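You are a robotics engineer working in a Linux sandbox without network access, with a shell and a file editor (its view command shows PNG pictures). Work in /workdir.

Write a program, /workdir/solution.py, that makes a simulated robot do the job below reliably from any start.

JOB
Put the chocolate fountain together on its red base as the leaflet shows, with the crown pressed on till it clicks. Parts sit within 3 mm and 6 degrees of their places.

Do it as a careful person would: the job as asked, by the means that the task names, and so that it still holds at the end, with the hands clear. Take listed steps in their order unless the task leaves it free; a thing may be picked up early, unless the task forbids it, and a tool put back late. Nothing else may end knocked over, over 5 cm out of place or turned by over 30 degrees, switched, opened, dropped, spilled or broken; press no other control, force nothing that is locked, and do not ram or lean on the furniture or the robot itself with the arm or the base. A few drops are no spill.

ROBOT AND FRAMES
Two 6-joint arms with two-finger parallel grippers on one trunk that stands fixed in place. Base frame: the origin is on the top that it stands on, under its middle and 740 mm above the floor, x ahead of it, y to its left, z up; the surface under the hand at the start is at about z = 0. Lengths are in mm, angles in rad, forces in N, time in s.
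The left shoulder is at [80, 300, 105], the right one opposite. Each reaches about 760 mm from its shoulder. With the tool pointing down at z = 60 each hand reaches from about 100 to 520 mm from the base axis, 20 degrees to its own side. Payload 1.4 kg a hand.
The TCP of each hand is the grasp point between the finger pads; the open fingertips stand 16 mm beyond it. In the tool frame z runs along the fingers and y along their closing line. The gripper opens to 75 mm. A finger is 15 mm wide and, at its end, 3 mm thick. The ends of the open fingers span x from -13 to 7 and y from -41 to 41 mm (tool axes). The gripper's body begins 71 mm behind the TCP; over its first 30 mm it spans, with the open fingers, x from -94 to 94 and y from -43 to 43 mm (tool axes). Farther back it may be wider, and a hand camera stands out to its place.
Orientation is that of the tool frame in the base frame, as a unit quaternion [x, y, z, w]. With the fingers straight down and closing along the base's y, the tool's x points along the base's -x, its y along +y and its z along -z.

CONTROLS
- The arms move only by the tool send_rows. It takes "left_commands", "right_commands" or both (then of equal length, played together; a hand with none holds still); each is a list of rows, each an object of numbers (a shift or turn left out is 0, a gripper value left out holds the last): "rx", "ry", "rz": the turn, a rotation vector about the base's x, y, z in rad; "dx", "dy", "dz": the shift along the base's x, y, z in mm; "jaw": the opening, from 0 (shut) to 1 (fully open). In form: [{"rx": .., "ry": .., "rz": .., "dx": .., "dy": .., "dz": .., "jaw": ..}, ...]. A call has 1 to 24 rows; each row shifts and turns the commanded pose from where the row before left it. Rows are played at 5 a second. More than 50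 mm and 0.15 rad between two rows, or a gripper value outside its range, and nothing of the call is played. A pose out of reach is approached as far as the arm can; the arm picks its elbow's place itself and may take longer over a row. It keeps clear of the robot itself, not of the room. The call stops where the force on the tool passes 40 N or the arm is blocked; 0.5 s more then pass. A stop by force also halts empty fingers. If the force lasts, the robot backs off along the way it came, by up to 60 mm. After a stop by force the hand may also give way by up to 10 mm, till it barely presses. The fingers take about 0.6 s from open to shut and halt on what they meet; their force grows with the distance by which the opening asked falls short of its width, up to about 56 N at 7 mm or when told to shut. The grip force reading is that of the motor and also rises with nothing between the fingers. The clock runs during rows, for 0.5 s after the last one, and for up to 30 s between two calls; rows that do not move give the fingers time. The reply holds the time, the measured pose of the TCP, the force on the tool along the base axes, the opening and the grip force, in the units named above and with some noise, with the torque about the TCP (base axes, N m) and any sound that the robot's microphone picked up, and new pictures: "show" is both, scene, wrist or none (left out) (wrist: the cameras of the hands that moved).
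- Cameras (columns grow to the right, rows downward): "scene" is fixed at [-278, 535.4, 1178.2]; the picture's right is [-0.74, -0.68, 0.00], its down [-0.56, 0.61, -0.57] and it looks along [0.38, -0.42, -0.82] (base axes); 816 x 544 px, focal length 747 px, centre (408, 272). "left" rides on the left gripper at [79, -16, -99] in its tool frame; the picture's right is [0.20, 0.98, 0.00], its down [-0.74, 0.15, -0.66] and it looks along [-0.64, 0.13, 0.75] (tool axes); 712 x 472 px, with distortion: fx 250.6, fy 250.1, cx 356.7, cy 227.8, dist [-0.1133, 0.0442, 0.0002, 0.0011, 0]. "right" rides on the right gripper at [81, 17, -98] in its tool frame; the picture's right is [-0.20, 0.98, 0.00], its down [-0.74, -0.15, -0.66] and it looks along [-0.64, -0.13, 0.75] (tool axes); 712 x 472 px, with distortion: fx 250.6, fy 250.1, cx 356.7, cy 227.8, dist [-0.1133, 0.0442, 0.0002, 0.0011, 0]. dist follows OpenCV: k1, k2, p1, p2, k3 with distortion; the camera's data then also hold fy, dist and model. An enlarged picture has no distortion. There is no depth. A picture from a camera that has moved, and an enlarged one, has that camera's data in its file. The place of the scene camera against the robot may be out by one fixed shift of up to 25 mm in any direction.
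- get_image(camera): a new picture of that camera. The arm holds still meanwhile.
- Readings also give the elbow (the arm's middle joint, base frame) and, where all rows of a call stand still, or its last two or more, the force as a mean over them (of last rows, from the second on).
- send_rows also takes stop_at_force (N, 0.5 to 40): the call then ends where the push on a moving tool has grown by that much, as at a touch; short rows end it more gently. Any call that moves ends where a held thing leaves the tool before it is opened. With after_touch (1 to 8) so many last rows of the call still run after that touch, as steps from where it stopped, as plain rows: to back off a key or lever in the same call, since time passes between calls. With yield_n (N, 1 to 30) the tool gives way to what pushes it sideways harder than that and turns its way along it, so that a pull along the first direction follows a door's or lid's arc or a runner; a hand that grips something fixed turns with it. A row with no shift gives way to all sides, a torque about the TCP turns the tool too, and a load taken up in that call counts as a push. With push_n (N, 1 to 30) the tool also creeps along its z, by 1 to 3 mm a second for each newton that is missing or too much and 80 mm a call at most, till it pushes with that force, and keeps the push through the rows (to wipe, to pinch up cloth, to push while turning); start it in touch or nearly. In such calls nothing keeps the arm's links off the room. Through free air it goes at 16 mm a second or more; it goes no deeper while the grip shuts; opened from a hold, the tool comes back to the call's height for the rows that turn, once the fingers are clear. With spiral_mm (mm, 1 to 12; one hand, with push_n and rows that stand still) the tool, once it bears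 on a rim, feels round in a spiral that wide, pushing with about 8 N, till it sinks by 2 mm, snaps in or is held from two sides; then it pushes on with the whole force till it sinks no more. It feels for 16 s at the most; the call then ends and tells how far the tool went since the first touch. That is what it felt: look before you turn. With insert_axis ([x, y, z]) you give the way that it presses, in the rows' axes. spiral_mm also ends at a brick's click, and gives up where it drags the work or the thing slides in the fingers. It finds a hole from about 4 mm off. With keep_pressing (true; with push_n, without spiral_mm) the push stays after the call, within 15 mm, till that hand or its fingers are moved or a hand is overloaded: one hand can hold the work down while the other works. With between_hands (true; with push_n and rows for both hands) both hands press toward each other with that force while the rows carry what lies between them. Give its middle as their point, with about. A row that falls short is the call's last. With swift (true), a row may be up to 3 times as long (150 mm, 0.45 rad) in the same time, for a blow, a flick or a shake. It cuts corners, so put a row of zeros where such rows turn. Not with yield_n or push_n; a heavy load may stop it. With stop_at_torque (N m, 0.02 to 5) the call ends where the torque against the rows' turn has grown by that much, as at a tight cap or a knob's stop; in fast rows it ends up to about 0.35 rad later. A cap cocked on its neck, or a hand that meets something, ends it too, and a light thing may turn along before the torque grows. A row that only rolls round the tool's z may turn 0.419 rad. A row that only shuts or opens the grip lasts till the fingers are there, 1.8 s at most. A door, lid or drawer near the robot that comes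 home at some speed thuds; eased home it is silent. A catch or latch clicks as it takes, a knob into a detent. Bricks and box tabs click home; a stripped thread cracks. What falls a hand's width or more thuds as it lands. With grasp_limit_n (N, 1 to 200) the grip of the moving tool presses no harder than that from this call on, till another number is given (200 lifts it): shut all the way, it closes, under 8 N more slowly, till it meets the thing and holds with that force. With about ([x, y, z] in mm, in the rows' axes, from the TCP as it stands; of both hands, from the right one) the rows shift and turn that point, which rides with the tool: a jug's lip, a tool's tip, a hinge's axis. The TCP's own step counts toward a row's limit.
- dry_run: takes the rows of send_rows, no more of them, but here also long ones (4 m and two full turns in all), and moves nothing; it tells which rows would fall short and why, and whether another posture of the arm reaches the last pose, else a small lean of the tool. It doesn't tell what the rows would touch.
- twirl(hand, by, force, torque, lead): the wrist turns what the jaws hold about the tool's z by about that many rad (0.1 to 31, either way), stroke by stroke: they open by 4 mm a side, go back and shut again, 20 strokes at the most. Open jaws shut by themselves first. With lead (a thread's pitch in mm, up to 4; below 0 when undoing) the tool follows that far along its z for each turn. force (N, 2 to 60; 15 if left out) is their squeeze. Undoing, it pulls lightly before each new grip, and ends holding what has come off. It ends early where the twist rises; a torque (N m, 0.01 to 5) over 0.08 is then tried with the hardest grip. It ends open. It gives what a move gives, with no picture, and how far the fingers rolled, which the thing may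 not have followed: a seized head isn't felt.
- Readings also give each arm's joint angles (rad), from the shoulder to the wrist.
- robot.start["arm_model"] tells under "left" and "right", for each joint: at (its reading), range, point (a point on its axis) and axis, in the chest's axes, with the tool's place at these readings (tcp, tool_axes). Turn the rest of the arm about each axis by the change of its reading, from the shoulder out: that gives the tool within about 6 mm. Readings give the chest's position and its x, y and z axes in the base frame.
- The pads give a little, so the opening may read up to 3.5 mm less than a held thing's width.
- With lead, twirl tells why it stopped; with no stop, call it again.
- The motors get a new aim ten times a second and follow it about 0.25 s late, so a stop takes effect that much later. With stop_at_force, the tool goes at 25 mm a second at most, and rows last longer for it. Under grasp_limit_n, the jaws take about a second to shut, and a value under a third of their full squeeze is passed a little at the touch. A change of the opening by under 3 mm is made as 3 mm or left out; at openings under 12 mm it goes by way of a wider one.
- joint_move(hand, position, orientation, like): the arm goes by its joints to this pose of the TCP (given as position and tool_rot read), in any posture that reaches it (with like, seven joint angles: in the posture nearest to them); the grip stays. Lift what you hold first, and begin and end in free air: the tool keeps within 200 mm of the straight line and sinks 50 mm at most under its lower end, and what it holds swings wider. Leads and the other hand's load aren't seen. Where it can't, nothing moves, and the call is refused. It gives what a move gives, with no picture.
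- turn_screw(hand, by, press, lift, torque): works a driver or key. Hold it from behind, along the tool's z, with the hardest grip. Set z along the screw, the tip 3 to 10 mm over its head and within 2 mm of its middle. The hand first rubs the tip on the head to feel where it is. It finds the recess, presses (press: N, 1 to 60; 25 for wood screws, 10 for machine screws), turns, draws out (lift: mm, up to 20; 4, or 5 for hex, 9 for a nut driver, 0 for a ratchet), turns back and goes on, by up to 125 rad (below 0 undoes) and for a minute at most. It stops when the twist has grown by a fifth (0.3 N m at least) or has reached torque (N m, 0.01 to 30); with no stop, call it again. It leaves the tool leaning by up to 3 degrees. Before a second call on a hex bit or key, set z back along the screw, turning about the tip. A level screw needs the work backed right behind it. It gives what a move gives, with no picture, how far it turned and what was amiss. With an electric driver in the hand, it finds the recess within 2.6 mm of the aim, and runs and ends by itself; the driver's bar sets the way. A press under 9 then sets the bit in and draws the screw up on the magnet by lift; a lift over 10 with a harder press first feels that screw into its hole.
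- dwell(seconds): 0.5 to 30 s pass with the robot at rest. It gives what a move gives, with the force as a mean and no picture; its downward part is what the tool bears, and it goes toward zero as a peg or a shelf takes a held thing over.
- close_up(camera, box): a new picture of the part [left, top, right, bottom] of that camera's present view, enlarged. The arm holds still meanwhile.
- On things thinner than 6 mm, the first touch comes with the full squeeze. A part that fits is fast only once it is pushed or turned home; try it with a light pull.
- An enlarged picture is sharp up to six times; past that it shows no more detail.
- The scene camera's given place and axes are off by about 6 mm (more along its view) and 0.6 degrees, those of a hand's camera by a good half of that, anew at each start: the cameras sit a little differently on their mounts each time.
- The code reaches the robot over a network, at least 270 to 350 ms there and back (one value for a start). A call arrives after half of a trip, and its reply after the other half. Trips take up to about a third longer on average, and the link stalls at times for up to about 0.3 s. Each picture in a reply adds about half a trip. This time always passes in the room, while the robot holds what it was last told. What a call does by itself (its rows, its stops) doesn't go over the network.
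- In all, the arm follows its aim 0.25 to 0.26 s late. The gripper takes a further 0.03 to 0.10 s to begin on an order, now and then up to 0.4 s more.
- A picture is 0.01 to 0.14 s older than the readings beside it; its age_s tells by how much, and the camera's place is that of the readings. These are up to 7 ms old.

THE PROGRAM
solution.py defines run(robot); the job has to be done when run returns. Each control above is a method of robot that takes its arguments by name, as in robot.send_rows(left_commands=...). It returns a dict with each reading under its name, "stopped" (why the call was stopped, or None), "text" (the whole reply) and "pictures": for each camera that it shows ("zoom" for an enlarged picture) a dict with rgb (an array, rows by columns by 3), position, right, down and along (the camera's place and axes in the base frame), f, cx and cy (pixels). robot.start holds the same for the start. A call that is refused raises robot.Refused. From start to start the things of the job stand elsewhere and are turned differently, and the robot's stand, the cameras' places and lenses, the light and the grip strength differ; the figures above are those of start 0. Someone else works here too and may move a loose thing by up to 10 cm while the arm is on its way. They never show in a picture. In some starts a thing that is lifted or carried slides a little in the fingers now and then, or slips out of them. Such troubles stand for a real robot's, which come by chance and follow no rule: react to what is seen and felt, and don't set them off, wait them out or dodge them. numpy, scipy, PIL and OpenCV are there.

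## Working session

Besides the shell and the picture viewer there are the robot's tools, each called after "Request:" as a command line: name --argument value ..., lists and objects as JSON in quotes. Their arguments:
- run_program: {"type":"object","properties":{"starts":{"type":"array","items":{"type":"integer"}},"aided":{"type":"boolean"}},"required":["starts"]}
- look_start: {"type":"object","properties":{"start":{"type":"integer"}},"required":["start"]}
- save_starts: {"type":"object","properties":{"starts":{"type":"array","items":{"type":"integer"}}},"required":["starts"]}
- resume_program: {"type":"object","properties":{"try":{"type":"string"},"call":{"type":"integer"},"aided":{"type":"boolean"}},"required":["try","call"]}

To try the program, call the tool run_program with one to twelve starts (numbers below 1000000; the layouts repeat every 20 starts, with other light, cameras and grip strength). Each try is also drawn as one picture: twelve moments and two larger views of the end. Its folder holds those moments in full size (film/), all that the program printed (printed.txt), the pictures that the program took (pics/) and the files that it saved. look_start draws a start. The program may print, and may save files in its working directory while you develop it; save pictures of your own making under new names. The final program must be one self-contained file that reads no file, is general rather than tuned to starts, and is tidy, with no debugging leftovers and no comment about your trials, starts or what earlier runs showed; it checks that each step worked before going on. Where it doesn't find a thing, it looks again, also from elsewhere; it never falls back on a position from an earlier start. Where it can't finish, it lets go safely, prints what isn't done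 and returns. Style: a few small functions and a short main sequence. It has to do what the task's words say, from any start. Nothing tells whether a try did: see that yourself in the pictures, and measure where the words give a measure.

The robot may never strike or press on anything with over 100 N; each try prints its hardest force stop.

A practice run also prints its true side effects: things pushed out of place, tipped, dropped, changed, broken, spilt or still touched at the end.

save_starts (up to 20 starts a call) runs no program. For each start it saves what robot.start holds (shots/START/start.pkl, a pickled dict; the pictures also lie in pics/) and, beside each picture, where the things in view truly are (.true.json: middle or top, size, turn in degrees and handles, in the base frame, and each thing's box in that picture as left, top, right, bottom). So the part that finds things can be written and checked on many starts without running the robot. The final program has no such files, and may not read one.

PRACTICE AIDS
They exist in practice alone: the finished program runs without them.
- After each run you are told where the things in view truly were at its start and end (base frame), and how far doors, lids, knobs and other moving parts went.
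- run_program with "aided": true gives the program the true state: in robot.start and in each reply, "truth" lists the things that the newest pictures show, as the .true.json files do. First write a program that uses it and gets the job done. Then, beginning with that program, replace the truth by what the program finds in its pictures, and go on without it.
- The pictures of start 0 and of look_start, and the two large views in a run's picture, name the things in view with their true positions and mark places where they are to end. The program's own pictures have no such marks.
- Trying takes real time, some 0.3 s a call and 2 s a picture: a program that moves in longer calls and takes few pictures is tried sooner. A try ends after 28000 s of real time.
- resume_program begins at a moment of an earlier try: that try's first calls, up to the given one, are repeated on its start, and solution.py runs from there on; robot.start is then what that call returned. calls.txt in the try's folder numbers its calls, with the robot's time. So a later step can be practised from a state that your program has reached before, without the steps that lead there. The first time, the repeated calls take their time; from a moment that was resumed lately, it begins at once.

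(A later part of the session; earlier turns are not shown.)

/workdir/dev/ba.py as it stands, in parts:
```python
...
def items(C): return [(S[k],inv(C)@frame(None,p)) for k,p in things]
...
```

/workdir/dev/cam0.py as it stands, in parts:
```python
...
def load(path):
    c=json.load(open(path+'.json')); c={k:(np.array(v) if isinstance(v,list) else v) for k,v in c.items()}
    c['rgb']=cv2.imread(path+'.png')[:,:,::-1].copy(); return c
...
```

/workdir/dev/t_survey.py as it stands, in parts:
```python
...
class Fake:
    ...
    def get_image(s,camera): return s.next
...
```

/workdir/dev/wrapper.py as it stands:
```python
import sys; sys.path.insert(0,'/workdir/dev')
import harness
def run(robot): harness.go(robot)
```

View /workdir/runs/032_start1007/film.png

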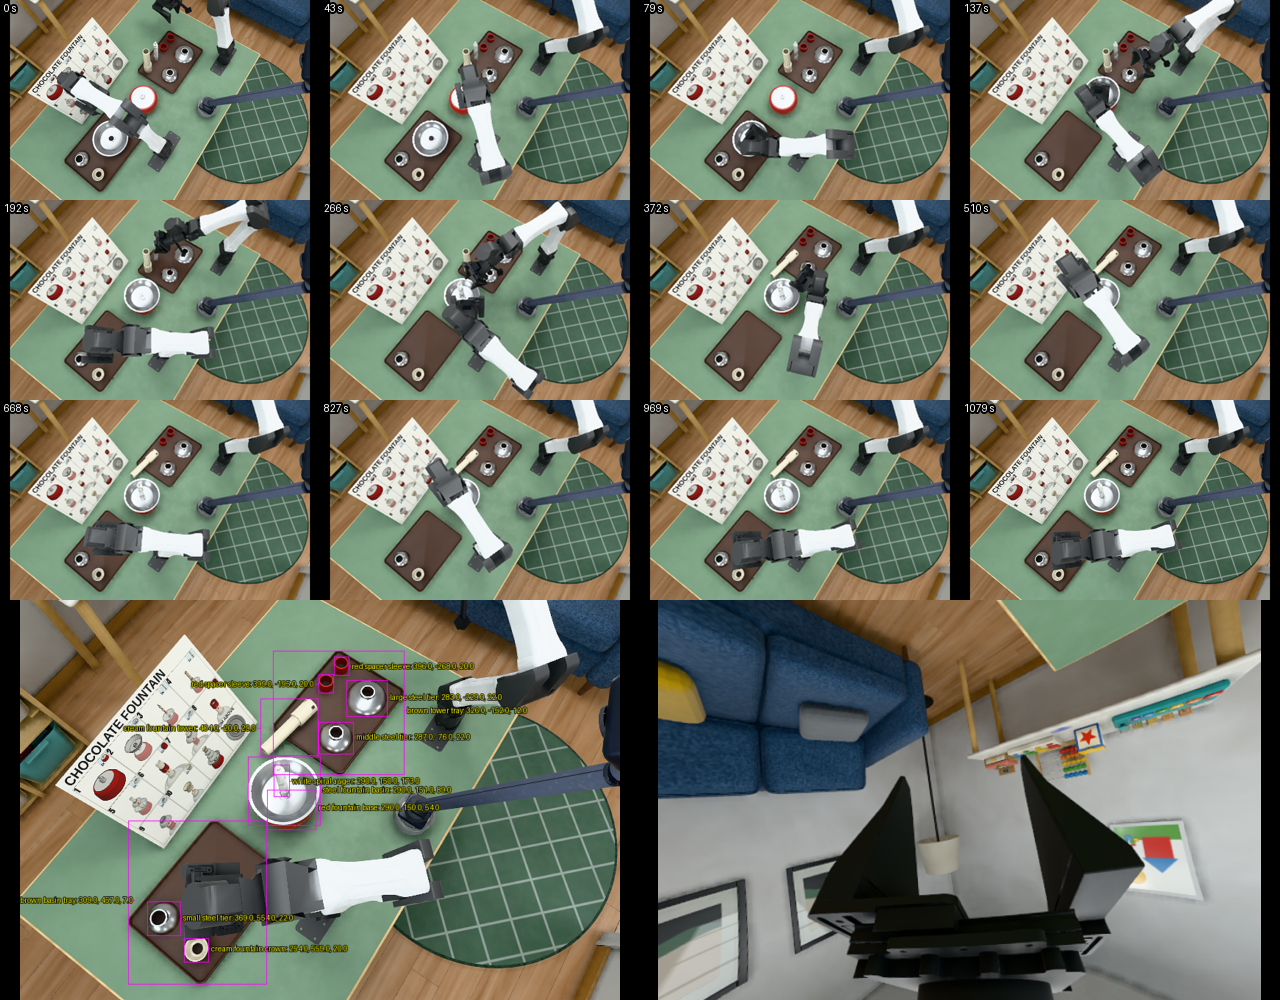

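```bash
cd /workdir/runs/032_start1007; ls; ls pics | grep png | tr '\n' ' ' | cut -c1-2500; echo; grep -n "close_up\|get_image" calls.txt | cut -c1-140 | sed -n '25,80p'
```

```text
calls.txt
film
film.png
pics
printed.txt
solution.py
000_left.png 000_right.png 000_scene.png 007_zoom.png 012_zoom.png 019_left.png 020_zoom.png 022_zoom.png 023_zoom.png 024_zoom.png 025_zoom.png 026_zoom.png 032_left.png 033_zoom.png 034_zoom.png 035_zoom.png 044_right.png 045_zoom.png 046_zoom.png 057_left.png 062_zoom.png 066_zoom.png 075_zoom.png 081_zoom.png 090_right.png 091_zoom.png 092_zoom.png 093_zoom.png 102_zoom.png 103_zoom.png 119_zoom.png 120_zoom.png 130_zoom.png 131_zoom.png 140_right.png 144_zoom.png 147_zoom.png 154_zoom.png 160_zoom.png 172_left.png 173_zoom.png 174_zoom.png 175_zoom.png 182_zoom.png 183_zoom.png 199_zoom.png 200_zoom.png 209_zoom.png 210_zoom.png 220_left.png 225_zoom.png 231_zoom.png 236_zoom.png 242_zoom.png 253_right.png 254_zoom.png 255_zoom.png 259_zoom.png 279_left.png 287_left.png 291_left.png 297_right.png 302_right.png 308_left.png 313_left.png 317_left.png 323_right.png 328_right.png 332_right.png 338_left.png 342_left.png 347_left.png 352_left.png 356_left.png 363_right.png 367_right.png 371_right.png 377_right.png 381_right.png 387_left.png 392_left.png 398_right.png 402_right.png 409_left.png 413_left.png 417_left.png 423_right.png 427_right.png 432_right.png 433_zoom.png 439_left.png 443_left.png 447_left.png 453_left.png 457_left.png 463_right.png 467_right.png 472_right.png 477_right.png 481_right.png 487_left.png 488_zoom.png 493_left.png 499_right.png 503_right.png 509_left.png 510_zoom.png 511_zoom.png 517_left.png 518_zoom.png 522_left.png 528_right.png 532_right.png 536_right.png 542_left.png 547_left.png 551_left.png 552_zoom.png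 553_zoom.png 558_left.png 562_left.png 563_zoom.png 569_right.png 574_right.png 578_right.png 583_right.png 587_right.png 593_left.png 597_left.png 604_right.png 608_right.png 614_left.png 619_left.png 620_zoom.png 624_left.png 631_right.png 635_right.png 639_right.png 640_zoom.png 646_left.png 650_left.png 654_left.png 660_left.png 664_left.png 665_zoom.png 671_right.png 675_right.png 679_right.png 684_right.png 688_right.png 

76:76 120.5 s close_up
83:83 130.4 s close_up
84:84 131.4 s close_up
98:98 149.4 s close_up
99:99 150.4 s close_up
107:107 163.5 s close_up
108:108 164.2 s close_up
116:116 179.3 s get_image
119:119 183.5 s close_up
122:122 187.3 s close_up
128:128 197.0 s close_up
133:133 206.7 s close_up
144:144 223.2 s get_image
145:145 224.1 s close_up
146:146 225.0 s close_up
147:147 226.0 s close_up
153:153 234.3 s close_up
154:154 235.3 s close_up
168:168 253.4 s close_up
169:169 254.4 s close_up
177:177 266.7 s close_up
178:178 267.5 s close_up
187:187 287.7 s get_image
192:192 294.4 s close_up
197:197 300.6 s close_up
202:202 309.1 s close_up
207:207 317.9 s close_up
217:217 335.3 s get_image
218:218 336.2 s close_up
219:219 337.4 s close_up
223:223 343.8 s close_up
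241:241 378.5 s get_image
248:248 391.5 s get_image
252:252 398.3 s get_image
258:258 410.8 s get_image
262:262 417.4 s get_image
268:268 431.7 s get_image
272:272 438.2 s get_image
276:276 444.5 s get_image
282:282 455.7 s get_image
286:286 462.1 s get_image
290:290 468.2 s get_image
296:296 476.1 s get_image
300:300 483.4 s get_image
304:304 490.3 s get_image
309:309 501.9 s get_image
313:313 510.1 s get_image
319:319 519.4 s get_image
323:323 526.4 s get_image
327:327 532.9 s get_image
332:332 544.4 s get_image
336:336 552.5 s get_image
342:342 563.4 s get_image
346:346 570.1 s get_image
352:352 582.4 s get_image
356:356 588.8 s get_image
```

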